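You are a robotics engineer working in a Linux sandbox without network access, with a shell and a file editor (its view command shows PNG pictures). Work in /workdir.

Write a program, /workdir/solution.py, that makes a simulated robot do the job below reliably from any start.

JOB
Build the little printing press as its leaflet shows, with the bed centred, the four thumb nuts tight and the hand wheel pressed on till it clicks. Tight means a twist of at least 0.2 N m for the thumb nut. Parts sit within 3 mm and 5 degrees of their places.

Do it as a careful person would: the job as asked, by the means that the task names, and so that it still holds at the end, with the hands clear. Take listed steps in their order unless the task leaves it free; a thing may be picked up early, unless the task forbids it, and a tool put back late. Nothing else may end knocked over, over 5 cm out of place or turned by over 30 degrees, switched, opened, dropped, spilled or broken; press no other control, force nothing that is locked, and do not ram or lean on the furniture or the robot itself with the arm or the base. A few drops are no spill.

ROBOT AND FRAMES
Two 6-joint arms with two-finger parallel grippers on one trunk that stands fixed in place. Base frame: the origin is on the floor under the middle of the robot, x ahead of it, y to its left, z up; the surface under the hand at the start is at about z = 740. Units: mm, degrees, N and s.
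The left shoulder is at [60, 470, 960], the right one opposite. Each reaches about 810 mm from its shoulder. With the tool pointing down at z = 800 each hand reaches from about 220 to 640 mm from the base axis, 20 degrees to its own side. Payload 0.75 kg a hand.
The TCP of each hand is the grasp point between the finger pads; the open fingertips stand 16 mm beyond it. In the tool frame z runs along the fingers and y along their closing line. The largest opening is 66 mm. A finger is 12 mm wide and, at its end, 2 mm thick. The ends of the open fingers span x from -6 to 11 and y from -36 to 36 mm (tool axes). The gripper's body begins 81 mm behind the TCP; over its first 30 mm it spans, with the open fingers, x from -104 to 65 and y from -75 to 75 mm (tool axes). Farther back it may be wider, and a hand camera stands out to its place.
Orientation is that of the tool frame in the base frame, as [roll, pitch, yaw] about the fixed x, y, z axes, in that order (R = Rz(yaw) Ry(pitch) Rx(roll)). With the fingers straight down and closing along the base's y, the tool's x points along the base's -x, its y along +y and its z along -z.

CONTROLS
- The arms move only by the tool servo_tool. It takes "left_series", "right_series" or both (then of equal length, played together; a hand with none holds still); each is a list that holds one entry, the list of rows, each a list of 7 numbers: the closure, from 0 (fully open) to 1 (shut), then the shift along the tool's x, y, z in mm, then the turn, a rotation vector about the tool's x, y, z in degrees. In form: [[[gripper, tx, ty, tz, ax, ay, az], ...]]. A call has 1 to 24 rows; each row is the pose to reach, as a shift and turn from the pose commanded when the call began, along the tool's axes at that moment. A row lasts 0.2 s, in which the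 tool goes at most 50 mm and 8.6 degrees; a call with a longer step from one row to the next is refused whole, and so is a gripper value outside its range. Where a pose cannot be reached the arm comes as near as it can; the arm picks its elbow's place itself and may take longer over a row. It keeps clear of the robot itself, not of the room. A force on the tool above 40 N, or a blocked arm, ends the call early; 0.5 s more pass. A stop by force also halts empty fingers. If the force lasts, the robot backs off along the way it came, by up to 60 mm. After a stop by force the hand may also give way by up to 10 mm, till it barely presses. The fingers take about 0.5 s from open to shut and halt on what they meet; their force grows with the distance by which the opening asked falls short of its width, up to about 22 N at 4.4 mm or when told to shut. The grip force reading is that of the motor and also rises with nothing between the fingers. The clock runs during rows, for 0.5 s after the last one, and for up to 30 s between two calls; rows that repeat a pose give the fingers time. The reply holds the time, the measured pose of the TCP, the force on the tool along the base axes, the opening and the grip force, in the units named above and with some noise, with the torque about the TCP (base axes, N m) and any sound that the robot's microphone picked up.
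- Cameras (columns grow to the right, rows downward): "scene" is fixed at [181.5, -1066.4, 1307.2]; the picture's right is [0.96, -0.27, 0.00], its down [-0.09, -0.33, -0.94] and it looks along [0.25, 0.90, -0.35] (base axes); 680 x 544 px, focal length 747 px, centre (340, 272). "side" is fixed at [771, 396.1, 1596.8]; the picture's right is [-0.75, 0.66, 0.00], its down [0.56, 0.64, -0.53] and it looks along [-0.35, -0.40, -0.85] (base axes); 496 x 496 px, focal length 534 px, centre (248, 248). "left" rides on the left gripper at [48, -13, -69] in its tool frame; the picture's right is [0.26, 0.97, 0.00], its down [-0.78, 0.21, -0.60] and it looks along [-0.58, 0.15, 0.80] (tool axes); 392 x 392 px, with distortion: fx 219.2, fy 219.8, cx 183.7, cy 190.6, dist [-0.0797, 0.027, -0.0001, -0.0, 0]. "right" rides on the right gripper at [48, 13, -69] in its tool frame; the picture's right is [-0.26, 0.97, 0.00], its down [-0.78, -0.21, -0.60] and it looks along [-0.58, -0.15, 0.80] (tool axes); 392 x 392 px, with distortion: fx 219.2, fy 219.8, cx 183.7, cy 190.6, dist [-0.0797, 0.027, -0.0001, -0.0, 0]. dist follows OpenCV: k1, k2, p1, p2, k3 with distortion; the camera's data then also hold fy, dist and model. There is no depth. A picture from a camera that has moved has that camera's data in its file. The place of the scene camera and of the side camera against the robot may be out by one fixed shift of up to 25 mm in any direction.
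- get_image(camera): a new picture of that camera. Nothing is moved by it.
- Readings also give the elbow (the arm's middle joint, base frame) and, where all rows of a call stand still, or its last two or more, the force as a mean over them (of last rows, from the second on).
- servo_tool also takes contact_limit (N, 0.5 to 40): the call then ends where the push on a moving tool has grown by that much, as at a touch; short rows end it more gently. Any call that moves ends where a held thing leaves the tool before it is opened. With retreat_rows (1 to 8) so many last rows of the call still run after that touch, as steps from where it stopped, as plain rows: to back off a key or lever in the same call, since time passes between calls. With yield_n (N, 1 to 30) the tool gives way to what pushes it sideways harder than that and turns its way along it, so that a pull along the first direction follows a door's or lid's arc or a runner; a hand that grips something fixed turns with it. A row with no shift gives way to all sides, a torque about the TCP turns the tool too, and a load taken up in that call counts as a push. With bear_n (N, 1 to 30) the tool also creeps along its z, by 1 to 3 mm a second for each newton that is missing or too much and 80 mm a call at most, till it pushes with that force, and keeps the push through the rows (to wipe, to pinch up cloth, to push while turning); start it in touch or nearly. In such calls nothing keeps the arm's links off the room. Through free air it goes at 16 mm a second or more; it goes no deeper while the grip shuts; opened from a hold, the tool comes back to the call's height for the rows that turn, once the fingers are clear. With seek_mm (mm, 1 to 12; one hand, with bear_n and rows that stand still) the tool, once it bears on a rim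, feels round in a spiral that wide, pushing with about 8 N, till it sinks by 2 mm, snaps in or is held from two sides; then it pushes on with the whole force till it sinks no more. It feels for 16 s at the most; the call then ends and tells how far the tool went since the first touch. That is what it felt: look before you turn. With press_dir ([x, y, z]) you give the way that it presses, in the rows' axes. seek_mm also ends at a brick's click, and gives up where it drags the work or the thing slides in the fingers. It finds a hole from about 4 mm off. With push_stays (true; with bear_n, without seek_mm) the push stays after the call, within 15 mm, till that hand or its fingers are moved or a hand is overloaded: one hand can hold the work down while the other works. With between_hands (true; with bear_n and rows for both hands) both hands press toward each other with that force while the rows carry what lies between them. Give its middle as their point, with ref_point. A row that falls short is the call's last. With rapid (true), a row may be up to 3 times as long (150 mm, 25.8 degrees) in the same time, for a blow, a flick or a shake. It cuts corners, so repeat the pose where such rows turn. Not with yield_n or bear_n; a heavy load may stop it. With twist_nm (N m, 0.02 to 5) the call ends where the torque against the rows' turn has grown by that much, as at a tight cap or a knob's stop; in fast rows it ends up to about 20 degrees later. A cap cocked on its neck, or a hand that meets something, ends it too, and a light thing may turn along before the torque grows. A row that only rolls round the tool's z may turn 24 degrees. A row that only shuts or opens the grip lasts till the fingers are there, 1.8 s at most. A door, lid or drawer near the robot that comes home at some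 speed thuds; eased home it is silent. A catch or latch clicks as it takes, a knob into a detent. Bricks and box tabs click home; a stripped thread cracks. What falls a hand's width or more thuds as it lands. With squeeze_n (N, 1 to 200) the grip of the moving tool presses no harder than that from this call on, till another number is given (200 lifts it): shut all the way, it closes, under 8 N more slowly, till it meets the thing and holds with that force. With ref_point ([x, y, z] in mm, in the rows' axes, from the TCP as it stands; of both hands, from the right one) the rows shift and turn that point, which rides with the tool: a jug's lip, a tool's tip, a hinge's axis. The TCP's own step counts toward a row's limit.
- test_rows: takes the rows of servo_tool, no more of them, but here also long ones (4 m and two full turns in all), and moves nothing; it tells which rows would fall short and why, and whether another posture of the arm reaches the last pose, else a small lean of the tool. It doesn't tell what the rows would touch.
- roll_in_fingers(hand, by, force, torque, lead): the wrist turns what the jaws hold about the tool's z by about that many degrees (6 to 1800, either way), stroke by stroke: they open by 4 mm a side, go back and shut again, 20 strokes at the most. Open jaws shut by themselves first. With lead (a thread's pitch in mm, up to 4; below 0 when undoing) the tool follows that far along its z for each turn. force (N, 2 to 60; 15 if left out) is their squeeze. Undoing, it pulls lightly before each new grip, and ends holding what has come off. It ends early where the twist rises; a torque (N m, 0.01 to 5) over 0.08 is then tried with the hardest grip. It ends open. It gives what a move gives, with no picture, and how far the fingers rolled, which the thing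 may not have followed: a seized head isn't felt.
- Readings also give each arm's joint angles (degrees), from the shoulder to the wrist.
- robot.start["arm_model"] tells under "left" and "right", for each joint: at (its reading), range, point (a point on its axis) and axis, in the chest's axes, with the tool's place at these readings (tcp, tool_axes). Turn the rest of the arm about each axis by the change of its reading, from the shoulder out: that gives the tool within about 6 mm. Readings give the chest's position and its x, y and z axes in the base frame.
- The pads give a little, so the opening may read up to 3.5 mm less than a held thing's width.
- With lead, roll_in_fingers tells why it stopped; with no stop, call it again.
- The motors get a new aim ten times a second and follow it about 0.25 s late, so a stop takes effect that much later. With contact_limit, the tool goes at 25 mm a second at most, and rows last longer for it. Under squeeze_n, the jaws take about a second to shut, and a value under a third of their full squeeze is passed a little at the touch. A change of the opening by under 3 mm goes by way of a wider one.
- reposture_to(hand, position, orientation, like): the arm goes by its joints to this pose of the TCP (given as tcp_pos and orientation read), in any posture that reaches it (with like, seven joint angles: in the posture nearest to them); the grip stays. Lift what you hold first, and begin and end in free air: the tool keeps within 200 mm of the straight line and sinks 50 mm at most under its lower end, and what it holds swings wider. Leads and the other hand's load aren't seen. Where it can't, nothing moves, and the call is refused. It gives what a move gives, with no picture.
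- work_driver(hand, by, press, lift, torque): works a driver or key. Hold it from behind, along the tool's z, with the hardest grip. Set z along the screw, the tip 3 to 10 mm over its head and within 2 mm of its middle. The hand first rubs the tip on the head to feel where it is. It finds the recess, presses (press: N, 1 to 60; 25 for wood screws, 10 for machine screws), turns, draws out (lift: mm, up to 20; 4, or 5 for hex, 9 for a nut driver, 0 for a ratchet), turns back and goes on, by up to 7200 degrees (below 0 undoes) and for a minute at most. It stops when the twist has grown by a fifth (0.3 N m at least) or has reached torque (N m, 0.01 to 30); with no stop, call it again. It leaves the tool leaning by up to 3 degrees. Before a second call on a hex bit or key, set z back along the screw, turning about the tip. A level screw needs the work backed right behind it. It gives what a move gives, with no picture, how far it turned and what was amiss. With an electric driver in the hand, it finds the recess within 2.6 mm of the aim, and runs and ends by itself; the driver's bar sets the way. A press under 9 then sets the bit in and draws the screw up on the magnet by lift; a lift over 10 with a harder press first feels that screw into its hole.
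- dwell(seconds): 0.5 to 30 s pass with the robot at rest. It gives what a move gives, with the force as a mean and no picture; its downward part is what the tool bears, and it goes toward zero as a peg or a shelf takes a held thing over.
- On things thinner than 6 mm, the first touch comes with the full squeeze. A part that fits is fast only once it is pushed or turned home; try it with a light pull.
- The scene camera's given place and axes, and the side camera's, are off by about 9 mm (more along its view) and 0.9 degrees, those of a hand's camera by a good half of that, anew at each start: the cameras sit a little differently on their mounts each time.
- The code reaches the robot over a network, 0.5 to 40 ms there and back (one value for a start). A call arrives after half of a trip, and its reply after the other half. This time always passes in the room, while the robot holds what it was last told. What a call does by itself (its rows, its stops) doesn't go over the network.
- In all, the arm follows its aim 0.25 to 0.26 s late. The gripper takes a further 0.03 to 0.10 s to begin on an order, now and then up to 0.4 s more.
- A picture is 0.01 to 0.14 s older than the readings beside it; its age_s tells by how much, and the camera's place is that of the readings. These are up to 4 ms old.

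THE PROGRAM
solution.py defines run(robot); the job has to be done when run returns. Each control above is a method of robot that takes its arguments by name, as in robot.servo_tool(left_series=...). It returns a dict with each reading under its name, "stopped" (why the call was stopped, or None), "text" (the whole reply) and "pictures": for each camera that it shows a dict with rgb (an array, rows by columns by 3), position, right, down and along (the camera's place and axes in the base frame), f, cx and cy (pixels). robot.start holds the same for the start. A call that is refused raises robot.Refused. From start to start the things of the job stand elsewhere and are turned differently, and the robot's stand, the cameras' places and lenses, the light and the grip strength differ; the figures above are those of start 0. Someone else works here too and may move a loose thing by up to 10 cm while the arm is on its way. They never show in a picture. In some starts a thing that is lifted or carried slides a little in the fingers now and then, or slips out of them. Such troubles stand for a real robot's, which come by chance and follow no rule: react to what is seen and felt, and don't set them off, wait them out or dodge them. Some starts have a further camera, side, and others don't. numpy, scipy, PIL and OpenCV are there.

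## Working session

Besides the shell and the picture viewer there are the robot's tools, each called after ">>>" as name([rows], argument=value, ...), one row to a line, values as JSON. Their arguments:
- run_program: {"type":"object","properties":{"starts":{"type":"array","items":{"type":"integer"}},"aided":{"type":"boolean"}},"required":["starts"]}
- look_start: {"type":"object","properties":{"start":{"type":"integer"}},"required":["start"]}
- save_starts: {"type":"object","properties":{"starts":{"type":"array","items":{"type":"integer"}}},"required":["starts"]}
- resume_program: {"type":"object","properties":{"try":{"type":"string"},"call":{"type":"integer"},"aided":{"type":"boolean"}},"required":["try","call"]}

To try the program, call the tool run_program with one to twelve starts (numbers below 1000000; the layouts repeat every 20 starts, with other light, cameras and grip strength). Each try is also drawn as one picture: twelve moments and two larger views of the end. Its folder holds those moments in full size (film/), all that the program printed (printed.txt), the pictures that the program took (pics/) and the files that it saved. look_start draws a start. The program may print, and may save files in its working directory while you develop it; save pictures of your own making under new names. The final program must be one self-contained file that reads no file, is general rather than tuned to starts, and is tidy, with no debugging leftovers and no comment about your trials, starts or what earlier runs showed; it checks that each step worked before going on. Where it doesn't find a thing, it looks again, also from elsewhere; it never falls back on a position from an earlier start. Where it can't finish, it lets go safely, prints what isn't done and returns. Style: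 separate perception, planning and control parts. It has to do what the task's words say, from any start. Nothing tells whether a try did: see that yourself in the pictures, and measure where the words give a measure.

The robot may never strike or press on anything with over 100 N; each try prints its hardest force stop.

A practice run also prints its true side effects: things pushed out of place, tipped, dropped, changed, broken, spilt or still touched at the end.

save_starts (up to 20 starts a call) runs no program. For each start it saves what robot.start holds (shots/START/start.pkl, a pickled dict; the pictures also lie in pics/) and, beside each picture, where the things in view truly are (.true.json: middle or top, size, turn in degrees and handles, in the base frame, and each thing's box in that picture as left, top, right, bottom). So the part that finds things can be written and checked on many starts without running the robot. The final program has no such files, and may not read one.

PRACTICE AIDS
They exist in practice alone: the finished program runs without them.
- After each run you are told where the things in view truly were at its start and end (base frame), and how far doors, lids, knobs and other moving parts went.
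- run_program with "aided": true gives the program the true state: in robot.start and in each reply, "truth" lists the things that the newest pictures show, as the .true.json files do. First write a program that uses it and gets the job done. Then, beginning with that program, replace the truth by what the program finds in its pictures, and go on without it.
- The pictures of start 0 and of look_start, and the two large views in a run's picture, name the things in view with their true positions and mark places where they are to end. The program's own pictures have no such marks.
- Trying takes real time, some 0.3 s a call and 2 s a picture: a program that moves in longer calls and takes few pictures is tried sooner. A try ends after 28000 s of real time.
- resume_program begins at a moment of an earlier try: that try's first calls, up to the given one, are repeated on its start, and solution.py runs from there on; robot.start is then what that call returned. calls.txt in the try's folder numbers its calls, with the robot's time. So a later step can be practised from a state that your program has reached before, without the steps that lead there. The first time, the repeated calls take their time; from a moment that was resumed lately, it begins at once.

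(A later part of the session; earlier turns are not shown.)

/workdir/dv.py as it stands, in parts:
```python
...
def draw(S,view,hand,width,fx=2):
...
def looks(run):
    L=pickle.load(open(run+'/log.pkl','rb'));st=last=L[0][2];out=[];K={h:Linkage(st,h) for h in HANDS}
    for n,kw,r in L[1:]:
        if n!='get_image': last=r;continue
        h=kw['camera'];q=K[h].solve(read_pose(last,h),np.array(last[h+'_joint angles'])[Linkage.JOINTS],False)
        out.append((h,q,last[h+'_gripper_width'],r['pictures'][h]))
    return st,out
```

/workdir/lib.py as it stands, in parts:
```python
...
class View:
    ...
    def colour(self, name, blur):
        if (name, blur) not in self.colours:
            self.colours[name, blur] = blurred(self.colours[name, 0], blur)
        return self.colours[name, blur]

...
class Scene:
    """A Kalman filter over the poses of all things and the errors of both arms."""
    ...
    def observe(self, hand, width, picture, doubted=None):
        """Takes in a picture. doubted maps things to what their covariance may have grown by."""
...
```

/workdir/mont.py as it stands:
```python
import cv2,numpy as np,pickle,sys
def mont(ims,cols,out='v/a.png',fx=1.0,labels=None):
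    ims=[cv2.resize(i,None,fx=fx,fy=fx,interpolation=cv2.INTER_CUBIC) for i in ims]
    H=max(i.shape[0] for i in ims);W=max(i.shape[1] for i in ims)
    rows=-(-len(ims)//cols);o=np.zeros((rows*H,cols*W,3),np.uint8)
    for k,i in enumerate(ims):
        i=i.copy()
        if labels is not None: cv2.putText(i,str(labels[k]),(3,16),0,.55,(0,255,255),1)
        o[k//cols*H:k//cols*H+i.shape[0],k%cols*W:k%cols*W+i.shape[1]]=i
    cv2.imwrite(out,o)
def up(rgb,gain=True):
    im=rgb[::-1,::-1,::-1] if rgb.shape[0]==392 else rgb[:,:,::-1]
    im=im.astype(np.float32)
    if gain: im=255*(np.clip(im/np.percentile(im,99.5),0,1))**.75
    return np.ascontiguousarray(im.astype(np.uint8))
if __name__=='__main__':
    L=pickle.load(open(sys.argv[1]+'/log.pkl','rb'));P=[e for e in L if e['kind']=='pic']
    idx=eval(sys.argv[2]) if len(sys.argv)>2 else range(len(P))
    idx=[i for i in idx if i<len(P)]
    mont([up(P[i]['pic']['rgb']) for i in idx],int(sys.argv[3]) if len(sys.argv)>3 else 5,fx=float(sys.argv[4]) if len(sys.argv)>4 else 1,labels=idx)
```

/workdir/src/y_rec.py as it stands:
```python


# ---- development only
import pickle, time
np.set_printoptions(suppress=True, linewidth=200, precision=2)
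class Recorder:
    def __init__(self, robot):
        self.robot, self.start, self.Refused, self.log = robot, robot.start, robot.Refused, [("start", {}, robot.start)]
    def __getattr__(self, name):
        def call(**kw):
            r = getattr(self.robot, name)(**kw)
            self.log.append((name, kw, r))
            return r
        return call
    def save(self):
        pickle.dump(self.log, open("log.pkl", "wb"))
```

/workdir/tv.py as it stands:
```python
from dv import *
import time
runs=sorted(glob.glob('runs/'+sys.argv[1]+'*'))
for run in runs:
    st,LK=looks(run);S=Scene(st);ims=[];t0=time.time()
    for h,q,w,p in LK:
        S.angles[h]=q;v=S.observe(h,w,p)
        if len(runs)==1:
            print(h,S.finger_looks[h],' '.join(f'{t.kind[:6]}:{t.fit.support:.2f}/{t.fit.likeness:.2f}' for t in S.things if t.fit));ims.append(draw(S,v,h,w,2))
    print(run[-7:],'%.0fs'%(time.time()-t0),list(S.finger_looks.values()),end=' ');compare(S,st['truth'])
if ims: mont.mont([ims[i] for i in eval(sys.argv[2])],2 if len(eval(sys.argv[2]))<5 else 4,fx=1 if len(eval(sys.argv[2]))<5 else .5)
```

View /workdir/v/a.png

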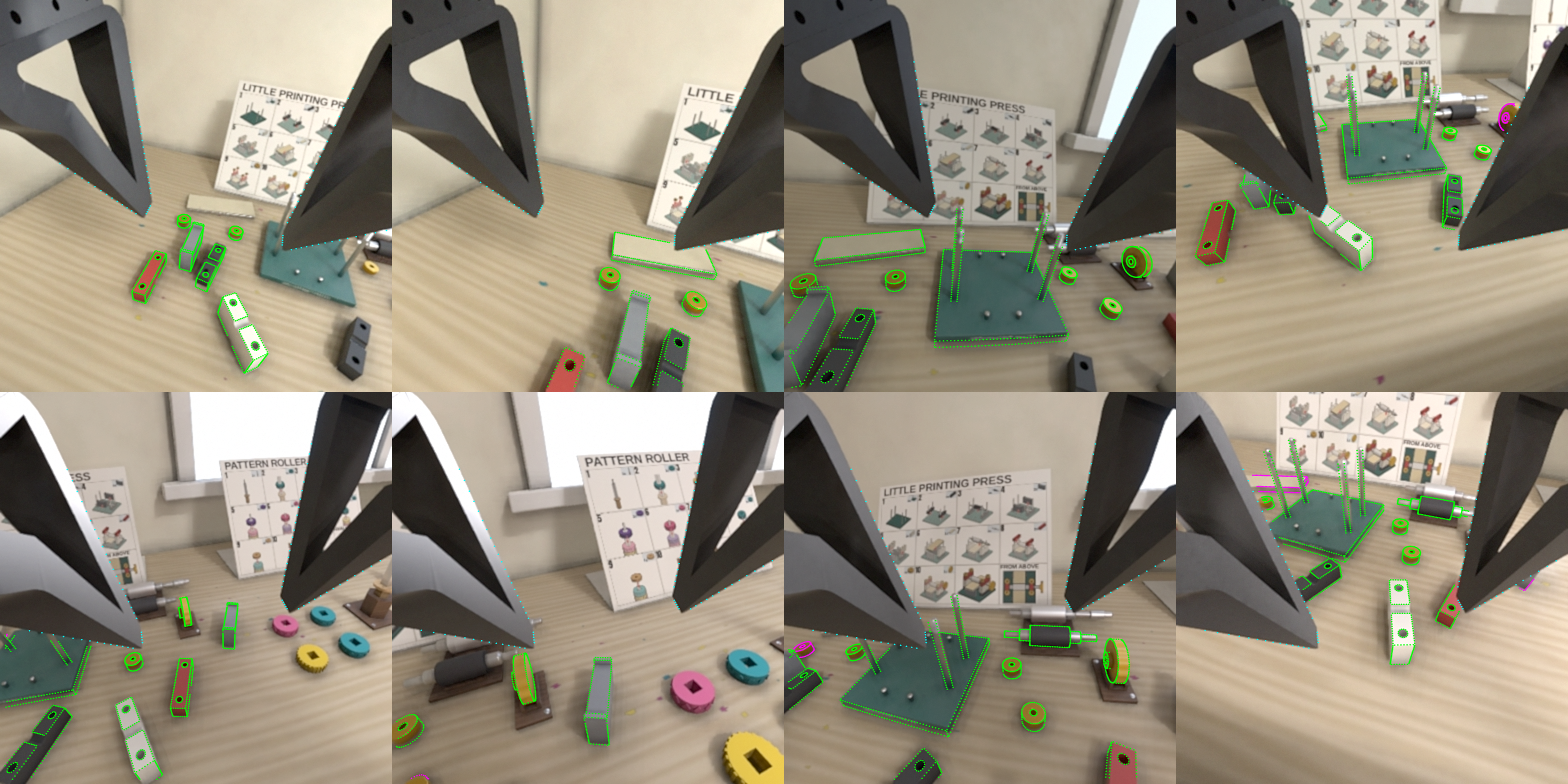

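```bash
cd /workdir && python3 tv.py 011 "[]" & cd /workdir && cat > z.py <<'E'
from dv import *
st,LK=looks('runs/011_start24');S=Scene(st);ims=[]
for i,(h,q,w,p) in enumerate(LK):
    S.angles[h]=q;v=S.observe(h,w,p)
    if i==2: ims+=[draw(S,v,h,w,4)[800:1400,520:1220],cv2.resize(mont.up(v.rgb),None,fx=4,fy=4,interpolation=2)[800:1400,520:1220]]
    if i==6: ims+=[draw(S,v,h,w,4)[800:1400,860:1560],cv2.resize(np.dstack([v.colour('steel',1),v.colour('black',1),v.colour('yellow',1)])[::-1,::-1]*255,None,fx=4,fy=4).astype(np.uint8)[800:1400,860:1560]]
mont.mont(ims,2)
E
python3 z.py; wait
```

```text
start24 8s [4, 4] shift [ 1.9  2.1 -0. ] rms 0.8 bad [('black roller', [-3.5, 1.5, 2.0], 0.4)] missing ['silver roller']
start25 8s [4, 4] shift [-1.5  0.5 -0. ] rms 1.8 bad [('black roller', [-4.8, 2.6, 2.5], 2.5)] missing ['saddle', 'saddle', 'silver roller']
start27 10s [4, 4] shift [ 6.3  5.2 -0. ] rms 1.1 bad [('base', [-2.6, -2.4, -0.2], -1.4), ('rest', [9.1, -298.1, -0.0], -27.0)] missing ['saddle', 'silver roller']
start28 8s [4, 4] shift [-2.4  1.5 -0. ] rms 1.5 bad [('black roller', [-2.2, 1.0, 0.7], -0.9)] missing ['silver roller']
start29 8s [4, 4] shift [-6.2  2.5  0. ] rms 4.7 bad [('nut', [0.6, -4.4, 0.0], -0.8), ('spacer', [-4.6, -6.5, 0.0], 0.9), ('nut', [-1.4, -2.5, 0.1], -0.8), ('black roller', [-208.5, 199.3, -5.6], -60.6), ('bed', [-0.5, -7.3, 0.0], -1.0), ('rest', [2.6, -3.2, -0.0], -1.2), ('base', [-5.8, 0.2, 0.2], -0.4), ('nut', [1.6, 4.6, 0.2], -0.8), ('spacer', [0.8, 4.0, -0.3], -0.2), ('rest', [3.7, 3.9, -0.0], 0.6), ('clamp', [1.7, 3.7, -0.1], -0.0), ('nut', [0.3, 4.9, 0.1], -0.8), ('saddle', [1.3, 3.5, -0.1], -0.0)] missing ['saddle', 'silver roller']
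start32 7s [4, 2] shift [ 1.3 -7.9  0. ] rms 1.9 bad [('nut', [1.2, -3.0, 0.1], 0.7), ('saddle', [0.2, -4.0, 0.1], -1.0), ('base', [-3.0, -3.5, -0.4], -1.1), ('rest', [1.9, 1.6, -0.2], -0.1), ('black roller', [-4.0, 0.6, 1.6], 0.4), ('spacer', [2.2, 1.9, 0.1], -0.5)] missing ['rest', 'silver roller']
start33 8s [4, 4] shift [-4.4 -1.5 -0. ] rms 2.6 bad [('nut', [-2.2, -8.2, 0.0], 0.1), ('nut', [-1.9, -4.2, -0.1], 0.1), ('saddle', [-1.6, -5.9, 0.0], -1.0), ('base', [-4.1, -2.9, -0.1], -0.8), ('nut', [1.7, 2.0, -0.2], 0.1), ('clamp', [1.6, 2.9, -0.2], 0.3), ('black roller', [-2.8, 3.4, 1.4], 2.6), ('spacer', [1.6, 2.8, -0.1], -0.5)] missing ['silver roller']
start34 10s [4, 4] shift [-27.    2.4  -0. ] rms 6.3 bad [('base', [-8.3, -1.0, 0.0], -88.4), ('nut', [-1.1, 2.3, -0.2], -1.5), ('clamp', [-15.1, -7.7, 0.2], 1.0), ('nut', [-13.5, -7.1, 0.2], -1.5), ('bed', [8.4, -7.6, 0.1], 7.4), ('saddle', [-6.1, -1.7, 0.2], 0.3), ('nut', [-18.7, -12.8, 0.3], -1.5), ('clamp', [4.8, -0.3, -0.2], 1.6), ('rest?', [-3.3, 65.4, -0.2], 23.5), ('black roller', [-0.9, 4.8, 0.4], 0.1)] missing ['spacer', 'spacer', 'silver roller']
start37 8s [4, 4] shift [ 1.1  1.7 -0. ] rms 1.0 bad [('base', [-2.5, -1.1, 0.3], 0.4)] missing ['silver roller']
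start38 8s [4, 4] shift [-4.9 -4.1 -0. ] rms 1.0 bad [('spacer', [11.6, -8.4, -0.1], 0.0), ('black roller', [-4.1, 1.5, 0.9], 1.1), ('base', [-5.3, -1.8, 0.2], -0.6)] missing ['silver roller']
```

View /workdir/v/a.png

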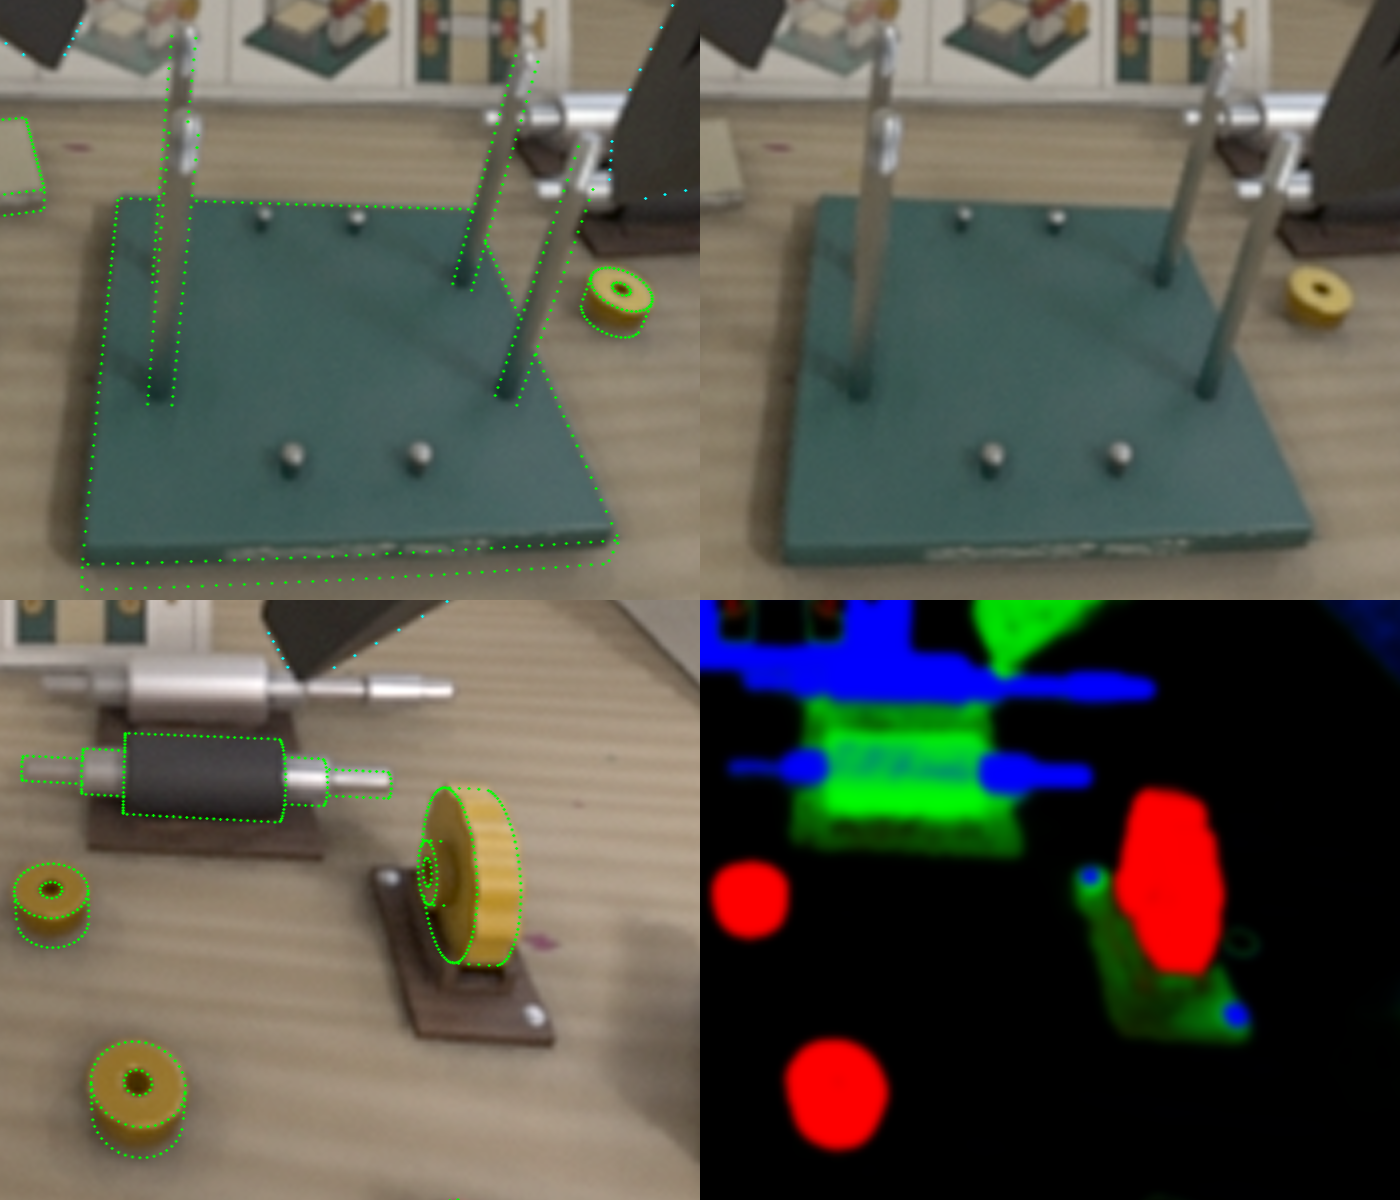

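```bash
cd /workdir; ls; ls src runs; wc -l src/*; cat mk.sh
```

```text
__pycache__
back.py
boxcal.py
bundle.py
dv.py
errm.py
ex_lib.py
fing.pkl
fing.py
fit0.py
fit1.py
g0.py
lag.py
lag2.py
leaf.py
lib.py
mk.sh
mont.py
pics
plot.py
runs
shots
show.py
solution.py
src
start0
stats.py
stiff.py
t_settle.py
t_survey.py
tri.py
tv.py
v
wheel.py
z.py
runs:
002_start0
003_start0
004_start0
004_start1
004_start2
004_start3
005_start0
006_start0
007_start1
008_start1
009_start1
010_start2
011_start24
011_start25
011_start27
011_start28
011_start29
011_start32
011_start33
011_start34
011_start37
011_start38

src:
a_core.py
b_vision.py
d_arm.py
y_rec.py
  365 src/a_core.py
  459 src/b_vision.py
  129 src/d_arm.py
   16 src/y_rec.py
  969 total
#!/bin/sh
# usage: mk.sh [dev tail]; without one, builds the final program
cd /workdir
cat src/[a-x]_*.py > lib.py
if [ -n "$1" ]; then cat lib.py src/y_rec.py "$@" > solution.py; else cp lib.py solution.py; fi
python3 -m py_compile solution.py
```

```bash
cd /workdir; cat src/a_core.py
```

```text
"""Builds the little printing press with two arms and their hand cameras.

The file has four parts: geometry and the kit's drawings, perception (a filter that fits the drawings to
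the pictures and calibrates the arms as it goes), planning (reach, clearance, free places) and control
(moves, grasps and the leaflet's steps). Lengths are in mm, angles in degrees, poses are 4 x 4 matrices.
"""
import collections
import functools
import itertools

import cv2
import numpy as np
from scipy.spatial import ConvexHull
from scipy.spatial.transform import Rotation

HANDS = ("left", "right")
TABLE = 740.0
RAD = np.pi / 180
AXES = np.eye(3)
X, Y, Z = AXES


class Trouble(Exception):
    """A step did not work out."""


# ======================================================================================================
# Geometry
# ======================================================================================================

def rot(vector):
    return cv2.Rodrigues(np.asarray(vector, float) * RAD)[0]


def rotvec(matrix):
    return Rotation.from_matrix(matrix[:3, :3]).as_rotvec(degrees=True)


def pose(position=(0, 0, 0), axes=AXES):
    result = np.eye(4)
    result[:3, :3], result[:3, 3] = axes, position
    return result


def inverse(frame):
    return pose(-frame[:3, :3].T @ frame[:3, 3], frame[:3, :3].T)


def apply(frame, points):
    return np.asarray(points, float) @ frame[:3, :3].T + frame[:3, 3]


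def nudged(frame, step):
    """The frame shifted and turned by a six-vector along its own axes."""
    return frame @ pose(step[:3], rot(step[3:]))


def offset(start, end):
    """The six-vector that nudges start onto end."""
    between = inverse(start) @ end
    return np.r_[between[:3, 3], rotvec(between)]


def shifted(frame, shift):
    return pose(frame[:3, 3] + shift, frame[:3, :3])


def carried(inner):
    """Maps a small nudge of a frame to the nudge of a frame that rides in it at the pose inner."""
    back = inner[:3, :3].T
    result = np.zeros((6, 6))
    result[:3, :3] = result[3:, 3:] = back
    result[:3, 3:] = back @ np.cross(AXES, inner[:3, 3]).T * RAD
    return result


def unit(vectors):
    return vectors / (np.linalg.norm(vectors, axis=-1, keepdims=True) + 1e-12)


def heading(vector):
    return np.degrees(np.arctan2(vector[1], vector[0]))


def wrapped(angle, period=360):
    return (angle + period / 2) % period - period / 2


def read_pose(reply, hand):
    axes = Rotation.from_euler("xyz", reply[hand + "_orientation"], degrees=True).as_matrix()
    return pose(reply[hand + "_tcp_pos"], axes)


def downward(yaw=0.0, pitch=0.0, roll=0.0):
    """Tool axes with the fingers down; pitch swings their tips forward, away from the camera."""
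    return rot(Z * yaw) @ rot(X * roll) @ rot(Y * -pitch) @ np.diag([-1.0, 1, -1])


class Solid:
    """A convex body, kept as its corners and its face planes."""

    def __init__(self, corners):
        self.corners = np.array(corners, float)
        self.planes = np.unique(ConvexHull(self.corners).equations.round(6), axis=0)

    def distance(self, points):
        return (points @ self.planes[:, :3].T + self.planes[:, 3]).max(-1)

    def blocks(self, eye, points, margin):
        """Whether the body, grown by margin, stands between the eye and each point."""
        height = self.planes[:, :3] @ eye + self.planes[:, 3] - margin
        slope = (points - eye) @ self.planes[:, :3].T
        slope[np.abs(slope) < 1e-9] = 1e-9
        reach = -height / slope
        return np.where(slope < 0, reach, 0).max(1).clip(0) < np.where(slope > 0, reach, 1).min(1).clip(None, 1)


def cuboid(low, high):
    return Solid(list(itertools.product(*zip(low, high))))


class Shape:
    """A drawing of a thing: its solids, its sharp edges and its round sides, sampled every few mm."""

    def __init__(self, colour, step=2.5):
        self.colour, self.step, self.solids = colour, step, []
        self.edges = np.zeros((0, 13))     # point, tangent, the two faces' normals, trust
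        self.sides = np.zeros((0, 8))      # point on the axis, axis, radius, trust

    def line(self, start, end, face, other, trust=1.0):
        start, end = np.array(start, float), np.array(end, float)
        length = np.linalg.norm(end - start)
        along = (end - start) / length
        margin = min(1.5, length / 2)
        rows = [[*(start + s * along), *along, *face, *other, trust]
                for s in np.linspace(margin, length - margin, max(1, int(length / self.step)))]
        self.edges = np.vstack([self.edges, rows])

    def box(self, low, high, without=None):
        middle, half, first = np.add(low, high) / 2, np.subtract(high, low) / 2, len(self.edges)
        for i, a, b in itertools.product(range(3), (-1, 1), (-1, 1)):
            along, face, other = AXES[i], a * AXES[i - 1], b * AXES[i - 2]
            centre = middle + (face + other) * half
            self.line(centre - along * half, centre + along * half, face, other, 0.4 if (face + other)[2] < 0 else 1)
        if without:
            self.edges = self.edges[[i < first or not without(*e[:3]) for i, e in enumerate(self.edges)]]
        self.solids.append(cuboid(low, high))
        return self

    def ring(self, centre, axis, radius, face, rim, trust=1.0):
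        """A circle on a face: the rim of a cylinder, or the mouth of a hole."""
        count = max(14, int(8 * radius / self.step))
        spokes = self.spokes(axis, count)
        normal = np.tile(face * AXES[axis], (count, 1))
        self.edges = np.vstack([self.edges, np.c_[centre + radius * spokes, np.cross(AXES[axis], spokes), normal,
                                                  spokes if rim else normal, np.full(count, trust)]])
        return self

    def cylinder(self, centre, axis, radius, low, high, trust=1.0, rims=(1, 1)):
        centre, along = np.array(centre, float), AXES[axis]
        for share, level, face in zip(rims, (low, high), (-1, 1)):
            if share:
                self.ring(centre + level * along, axis, radius, face, True, trust * share)
        levels = np.linspace(low + 1.5, high - 1.5, max(1, int((high - low) / self.step)))
        self.sides = np.vstack([self.sides, [[*(centre + s * along), *along, radius, trust] for s in levels]])
        self.solids.append(Solid([centre + s * along + radius * u for s in (low, high) for u in self.spokes(axis, 16)]))
        return self

    @staticmethod
    def spokes(axis, count):
        angles = np.linspace(0, 2 * np.pi, count, endpoint=False)[:, None]
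        return np.cos(angles) * AXES[axis - 2] + np.sin(angles) * AXES[axis - 1]

    def corners(self):
        return np.vstack([solid.corners for solid in self.solids])

    def skeleton(self):
        """Points spread over the surface, for clearance checks."""
        rounds = [self.sides[:, :3] + self.sides[:, 6:7] * np.cross(self.sides[:, 3:6], s * u)
                  for u in AXES for s in (-1, 1)]
        return np.vstack([self.edges[:, :3], self.corners(), *rounds])

    def outline(self, eye):
        """Rows of point, tangent, outward direction, trust and whether the colour may end there, seen from the eye."""
        e = self.edges
        view = unit(eye - e[:, :3])
        first, second = (e[:, 6:9] * view).sum(1), (e[:, 9:12] * view).sum(1)
        silhouette, brim = np.minimum(first, second) < 0.02, np.abs(e[:, 8] - e[:, 11]) > 0.99
        outward = e[:, 6:9] + e[:, 9:12]
        outward[brim & ~silhouette, 2] = 0
        rows = [np.c_[e[:, :6], outward, e[:, 12], silhouette | brim][np.maximum(first, second) > 0.08]]
        centre, axis, radius = self.sides[:, :3], self.sides[:, 3:6], self.sides[:, 6:7]
        view = eye - centre
        view -= axis * (view * axis).sum(1, keepdims=True)
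        lean = np.minimum(radius / (np.linalg.norm(view, axis=1, keepdims=True) + 1e-9), 0.99)
        for sign in (-1, 1):
            normal = lean * unit(view) + sign * np.sqrt(1 - lean ** 2) * np.cross(axis, unit(view))
            rows.append(np.c_[centre + radius * normal, axis, normal, self.sides[:, 7], np.ones(len(centre))])
        return np.vstack(rows)


# ======================================================================================================
# The kit, as drawn in its leaflet, and the gripper
# ======================================================================================================

PLATE, STUD_TOP, STUD_X, STUD_Y, REST_Y = 12.0, 122.0, 60.0, 28.0, 58.0
STUDS = [(sx * STUD_X, sy * STUD_Y) for sx in (-1, 1) for sy in (-1, 1)]
AXLE_END, AXLE_COLLAR, HUB_FACE = 112.0, 98.0, 12.0


def draw_block(colour, height, groove_up, groove_down):
    top = height / 2
    shape = Shape(colour).box((-9.9, -39.9, -top), (9.9, 39.9, top),
                              lambda x, y, z: abs(y) < 7.5 and (groove_up if z > 0 else groove_down))
    for side in (-1, 1):
        shape.ring((0, side * STUD_Y, top), 2, 4.4, 1, False).ring((0, side * STUD_Y, -top), 2, 4.4, -1, False)
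        if groove_up:
            shape.line((-10, side * 5.6, top), (10, side * 5.6, top), Z, Z, 0.4)
    return shape


def draw_rest():
    shape = Shape("grey").box((-9.9, -35.9, -23), (9.9, 35.9, 17), lambda x, y, z: z > 15 and abs(y) > 30)
    for low, high in ((-35.9, -32), (32, 35.9)):
        shape.box((-9.9, low, 17), (9.9, high, 23), lambda x, y, z: z < 17.1)
    return shape


def draw_base():
    shape = Shape("green", 4).box((-80, -80, 0), (80, 80, PLATE))
    for x, y in STUDS:
        shape.cylinder((x, y, 0), 2, 3.95, PLATE, STUD_TOP - 1, 0.3, (0, 0))
    return shape


def draw_roller(colour, trust, long_end):
    shape = Shape(colour).cylinder((0, 0, 0), 1, 15.9, -29.8, 29.8, trust)
    shape.cylinder((0, 0, 0), 1, 9, -46.3, 46.3, 0.2).cylinder((0, 0, 0), 1, 5, -70.5, 70.5, 0.15, (1, not long_end))
    if long_end:
        shape.cylinder((0, 0, 0), 1, 6, 73, AXLE_COLLAR, 0.15)
        shape.cylinder((0, 0, 0), 1, 4.5, AXLE_COLLAR, AXLE_END - 0.5, 0.15, (0, 1))
    return shape


def draw_wheel():
    shape = Shape("yellow").cylinder((0, 0, 0), 1, 27.1, -6, 6, 0.5)
    return shape.cylinder((0, 0, 0), 1, 10, -HUB_FACE, -6, 1, (1, 0)).ring((0, -HUB_FACE, 0), 1, 4.5, -1, False)


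# Every loose part has its origin in its middle, z up and y along its length or axle.
SHAPES = {
    "base": draw_base(),
    "saddle": draw_block("black", 24, True, False),
    "spacer": draw_block("white", 45, True, True),
    "clamp": draw_block("red", 22, False, True),
    "rest": draw_rest(),
    "bed": Shape("cream", 3).box((-29, -80, -5.6), (29, 80, 5.6)),
    "nut": Shape("yellow").cylinder((0, 0, 0), 2, 13.05, -7.25, 7.25, 1, (0.3, 1)).ring((0, 0, 7.25), 2, 3.9, 1, False),
    "black roller": draw_roller("black", 1, False),
    "silver roller": draw_roller("steel", 0.5, True),
    "wheel": draw_wheel(),
}
COUNTS = {"base": 1, "saddle": 2, "spacer": 2, "clamp": 2, "rest": 2, "bed": 1, "nut": 4,
          "black roller": 1, "silver roller": 1, "wheel": 1}
STANDING = {"base": 0, "saddle": 12, "spacer": 22.5, "clamp": 11, "rest": 23, "bed": 5.6, "nut": 7.25,
            "black roller": 21.3, "silver roller": 21.3, "wheel": 33}

TIP = np.array([3.0, 0.0, 16.0])        # middle of the fingertips' ends, in the tool frame
OPENING = 66.0


@functools.lru_cache(64)
def finger_solids(width):
    blade = [(x, y, z) for z, xs, ys in ((16, (-1.9, 8), (0, 1.8)), (-25, (-16.7, 16.2), (4.1, 19.7)),
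                                         (-48, (-25, 21), (6.4, 25))) for x in xs for y in ys]
    knuckle = [(x, y, z) for z, xs in ((-40, (-23, 19)), (-52, (-28, 29)), (-64, (-28, 29)), (-85, (-24, 26)))
               for x in xs for y in (6, 25)]
    return [Solid((np.array(piece) + width / 2 * Y) * (1, side, 1)) for piece in (blade, knuckle) for side in (-1, 1)]


def finger_outline(width):
    """Points on the fingers' silhouettes, their tangents, and directions that lead off the finger."""
    lines = (((7.97, 1.74, 16), (16.2, 19.7, -25), (1, 0, 0), np.linspace(0.08, 0.95, 14)),
             ((7.97, 0, 16), (-1.9, 0, 16), (0, -1, 1), np.linspace(0.25, 0.75, 5)),
             ((-1.9, 0, 16), (-23.84, 6.09, -45), (-0.2, -1, 0), np.linspace(0.08, 0.95, 20)))
    rows = np.array([[*(np.add(a, s * np.subtract(b, a)) + width / 2 * Y), *unit(np.subtract(b, a)), *out, 1, 1]
                     for a, b, out, shares in lines for s in shares])
    return np.vstack([rows, rows * np.r_[np.tile((1, -1, 1), 3), 1, 1]])


class Linkage:
    """An arm's kinematics, with the errors by which the true arm differs from its readings."""

    JOINTS = [0, 1, 3, 4, 5, 6]
    OFFSETS, SAG, SHOULDER, LENGTHS, PLAY, MOUNT = (slice(0, 6), slice(6, 9), slice(9, 15), slice(15, 17),
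                                                    slice(17, 23), slice(23, 29))
    SPREAD = np.array([0.7, 0.7, 0.7, 1.5, 2.5, 2.5, 0.3, 0.3, 0.3, 3, 3, 3, 0.2, 0.2, 0, 1, 1,
                       0.04, 0.04, 0.05, 0.08, 0.08, 0.08, 5, 5, 5, 0.35, 0.35, 0.35])
    SIZE = len(SPREAD)

    def __init__(self, start, hand):
        model = start["arm_model"][hand]
        chest = pose(start["chest position"], np.array(start["chest axes"]).T)
        self.home = np.array(model["at"])[self.JOINTS]
        self.limits = np.array(model["range"])[self.JOINTS]
        self.points = apply(chest, np.array(model["point"])[self.JOINTS])
        self.axes = unit(np.array(model["axis"])[self.JOINTS]) @ chest[:3, :3].T
        self.tool = chest @ pose(model["tcp"], Rotation.from_matrix(np.array(model["tool_axes"]).T).as_matrix())
        self.shoulder = self.points[1]
        self.wrist = apply(inverse(self.tool), self.points[4])
        self.errors = np.zeros(self.SIZE)

    def links(self, angles, errors=None):
        """The tool's pose, and the joints' points and axes."""
        frame, points, axes = np.eye(4), [], []
        if errors is not None:
            frame = nudged(pose(self.shoulder), errors[self.SHOULDER]) @ pose(-self.shoulder)
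        for i, (point, axis, turn) in enumerate(zip(self.points, self.axes, angles - self.home)):
            if errors is not None and i in (2, 3):
                frame = frame @ pose(unit(point - self.points[i - 1]) * errors[self.LENGTHS][i - 2])
            points.append(frame[:3, :3] @ point + frame[:3, 3])
            axes.append(frame[:3, :3] @ axis)
            turned = rot(axis * turn)
            frame = frame @ pose(point - turned @ point, turned)
        return frame @ self.tool, np.array(points), np.array(axes)

    def true_tool(self, angles, errors=None):
        errors = self.errors if errors is None else errors
        tool, points, axes = self.links(angles)
        bent = angles + errors[self.OFFSETS] + errors[self.PLAY]
        for sag, joint, arm, usual in zip(errors[self.SAG], (1, 2, 4), (500, 350, 200), (1, 1, 0)):
            lever = (points[4] + tool[:3, 3]) / 2 - points[joint]
            bent[joint] += sag * (2 * (lever[0] * axes[joint, 1] - lever[1] * axes[joint, 0]) / arm - 2 * usual)
        return self.links(bent, errors)[0]

    def jacobian(self, angles):
        """The tool's shift and turn, in base axes, for a degree of each joint."""
        tool, points, axes = self.links(angles)
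        return np.vstack([np.cross(axes, tool[:3, 3] - points).T * RAD, axes.T])

    def solve(self, target, angles, true=True):
        """The joint readings near the given ones that bring the tool to the target, or None."""
        angles = np.array(angles, float)
        for _ in range(30):
            tool = self.true_tool(angles) if true else self.links(angles)[0]
            miss = np.r_[target[:3, 3] - tool[:3, 3], rotvec(target[:3, :3] @ tool[:3, :3].T)]
            if np.abs(miss).max() < 0.003:
                return angles
            step = np.linalg.lstsq(self.jacobian(angles), miss, rcond=1e-6)[0]
            angles += step * min(1, 25 / np.abs(step).max())
            angles[2] = max(angles[2], 14)
        return None

    def stretch(self, tool):
        """How far the wrist is from the shoulder with the tool at this pose."""
        return np.linalg.norm(apply(tool, self.wrist) - self.shoulder)

    def sensitivity(self, angles):
        """The nudge of the true tool for a unit of each error."""
        tool = self.true_tool(angles)
        result = np.zeros((6, self.SIZE))
        for i in range(self.PLAY.start):
            result[:, i] = offset(tool, self.true_tool(angles, self.errors + 0.01 * np.eye(self.SIZE)[i])) / 0.01
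        result[:, self.PLAY] = result[:, self.OFFSETS]
        return result
```

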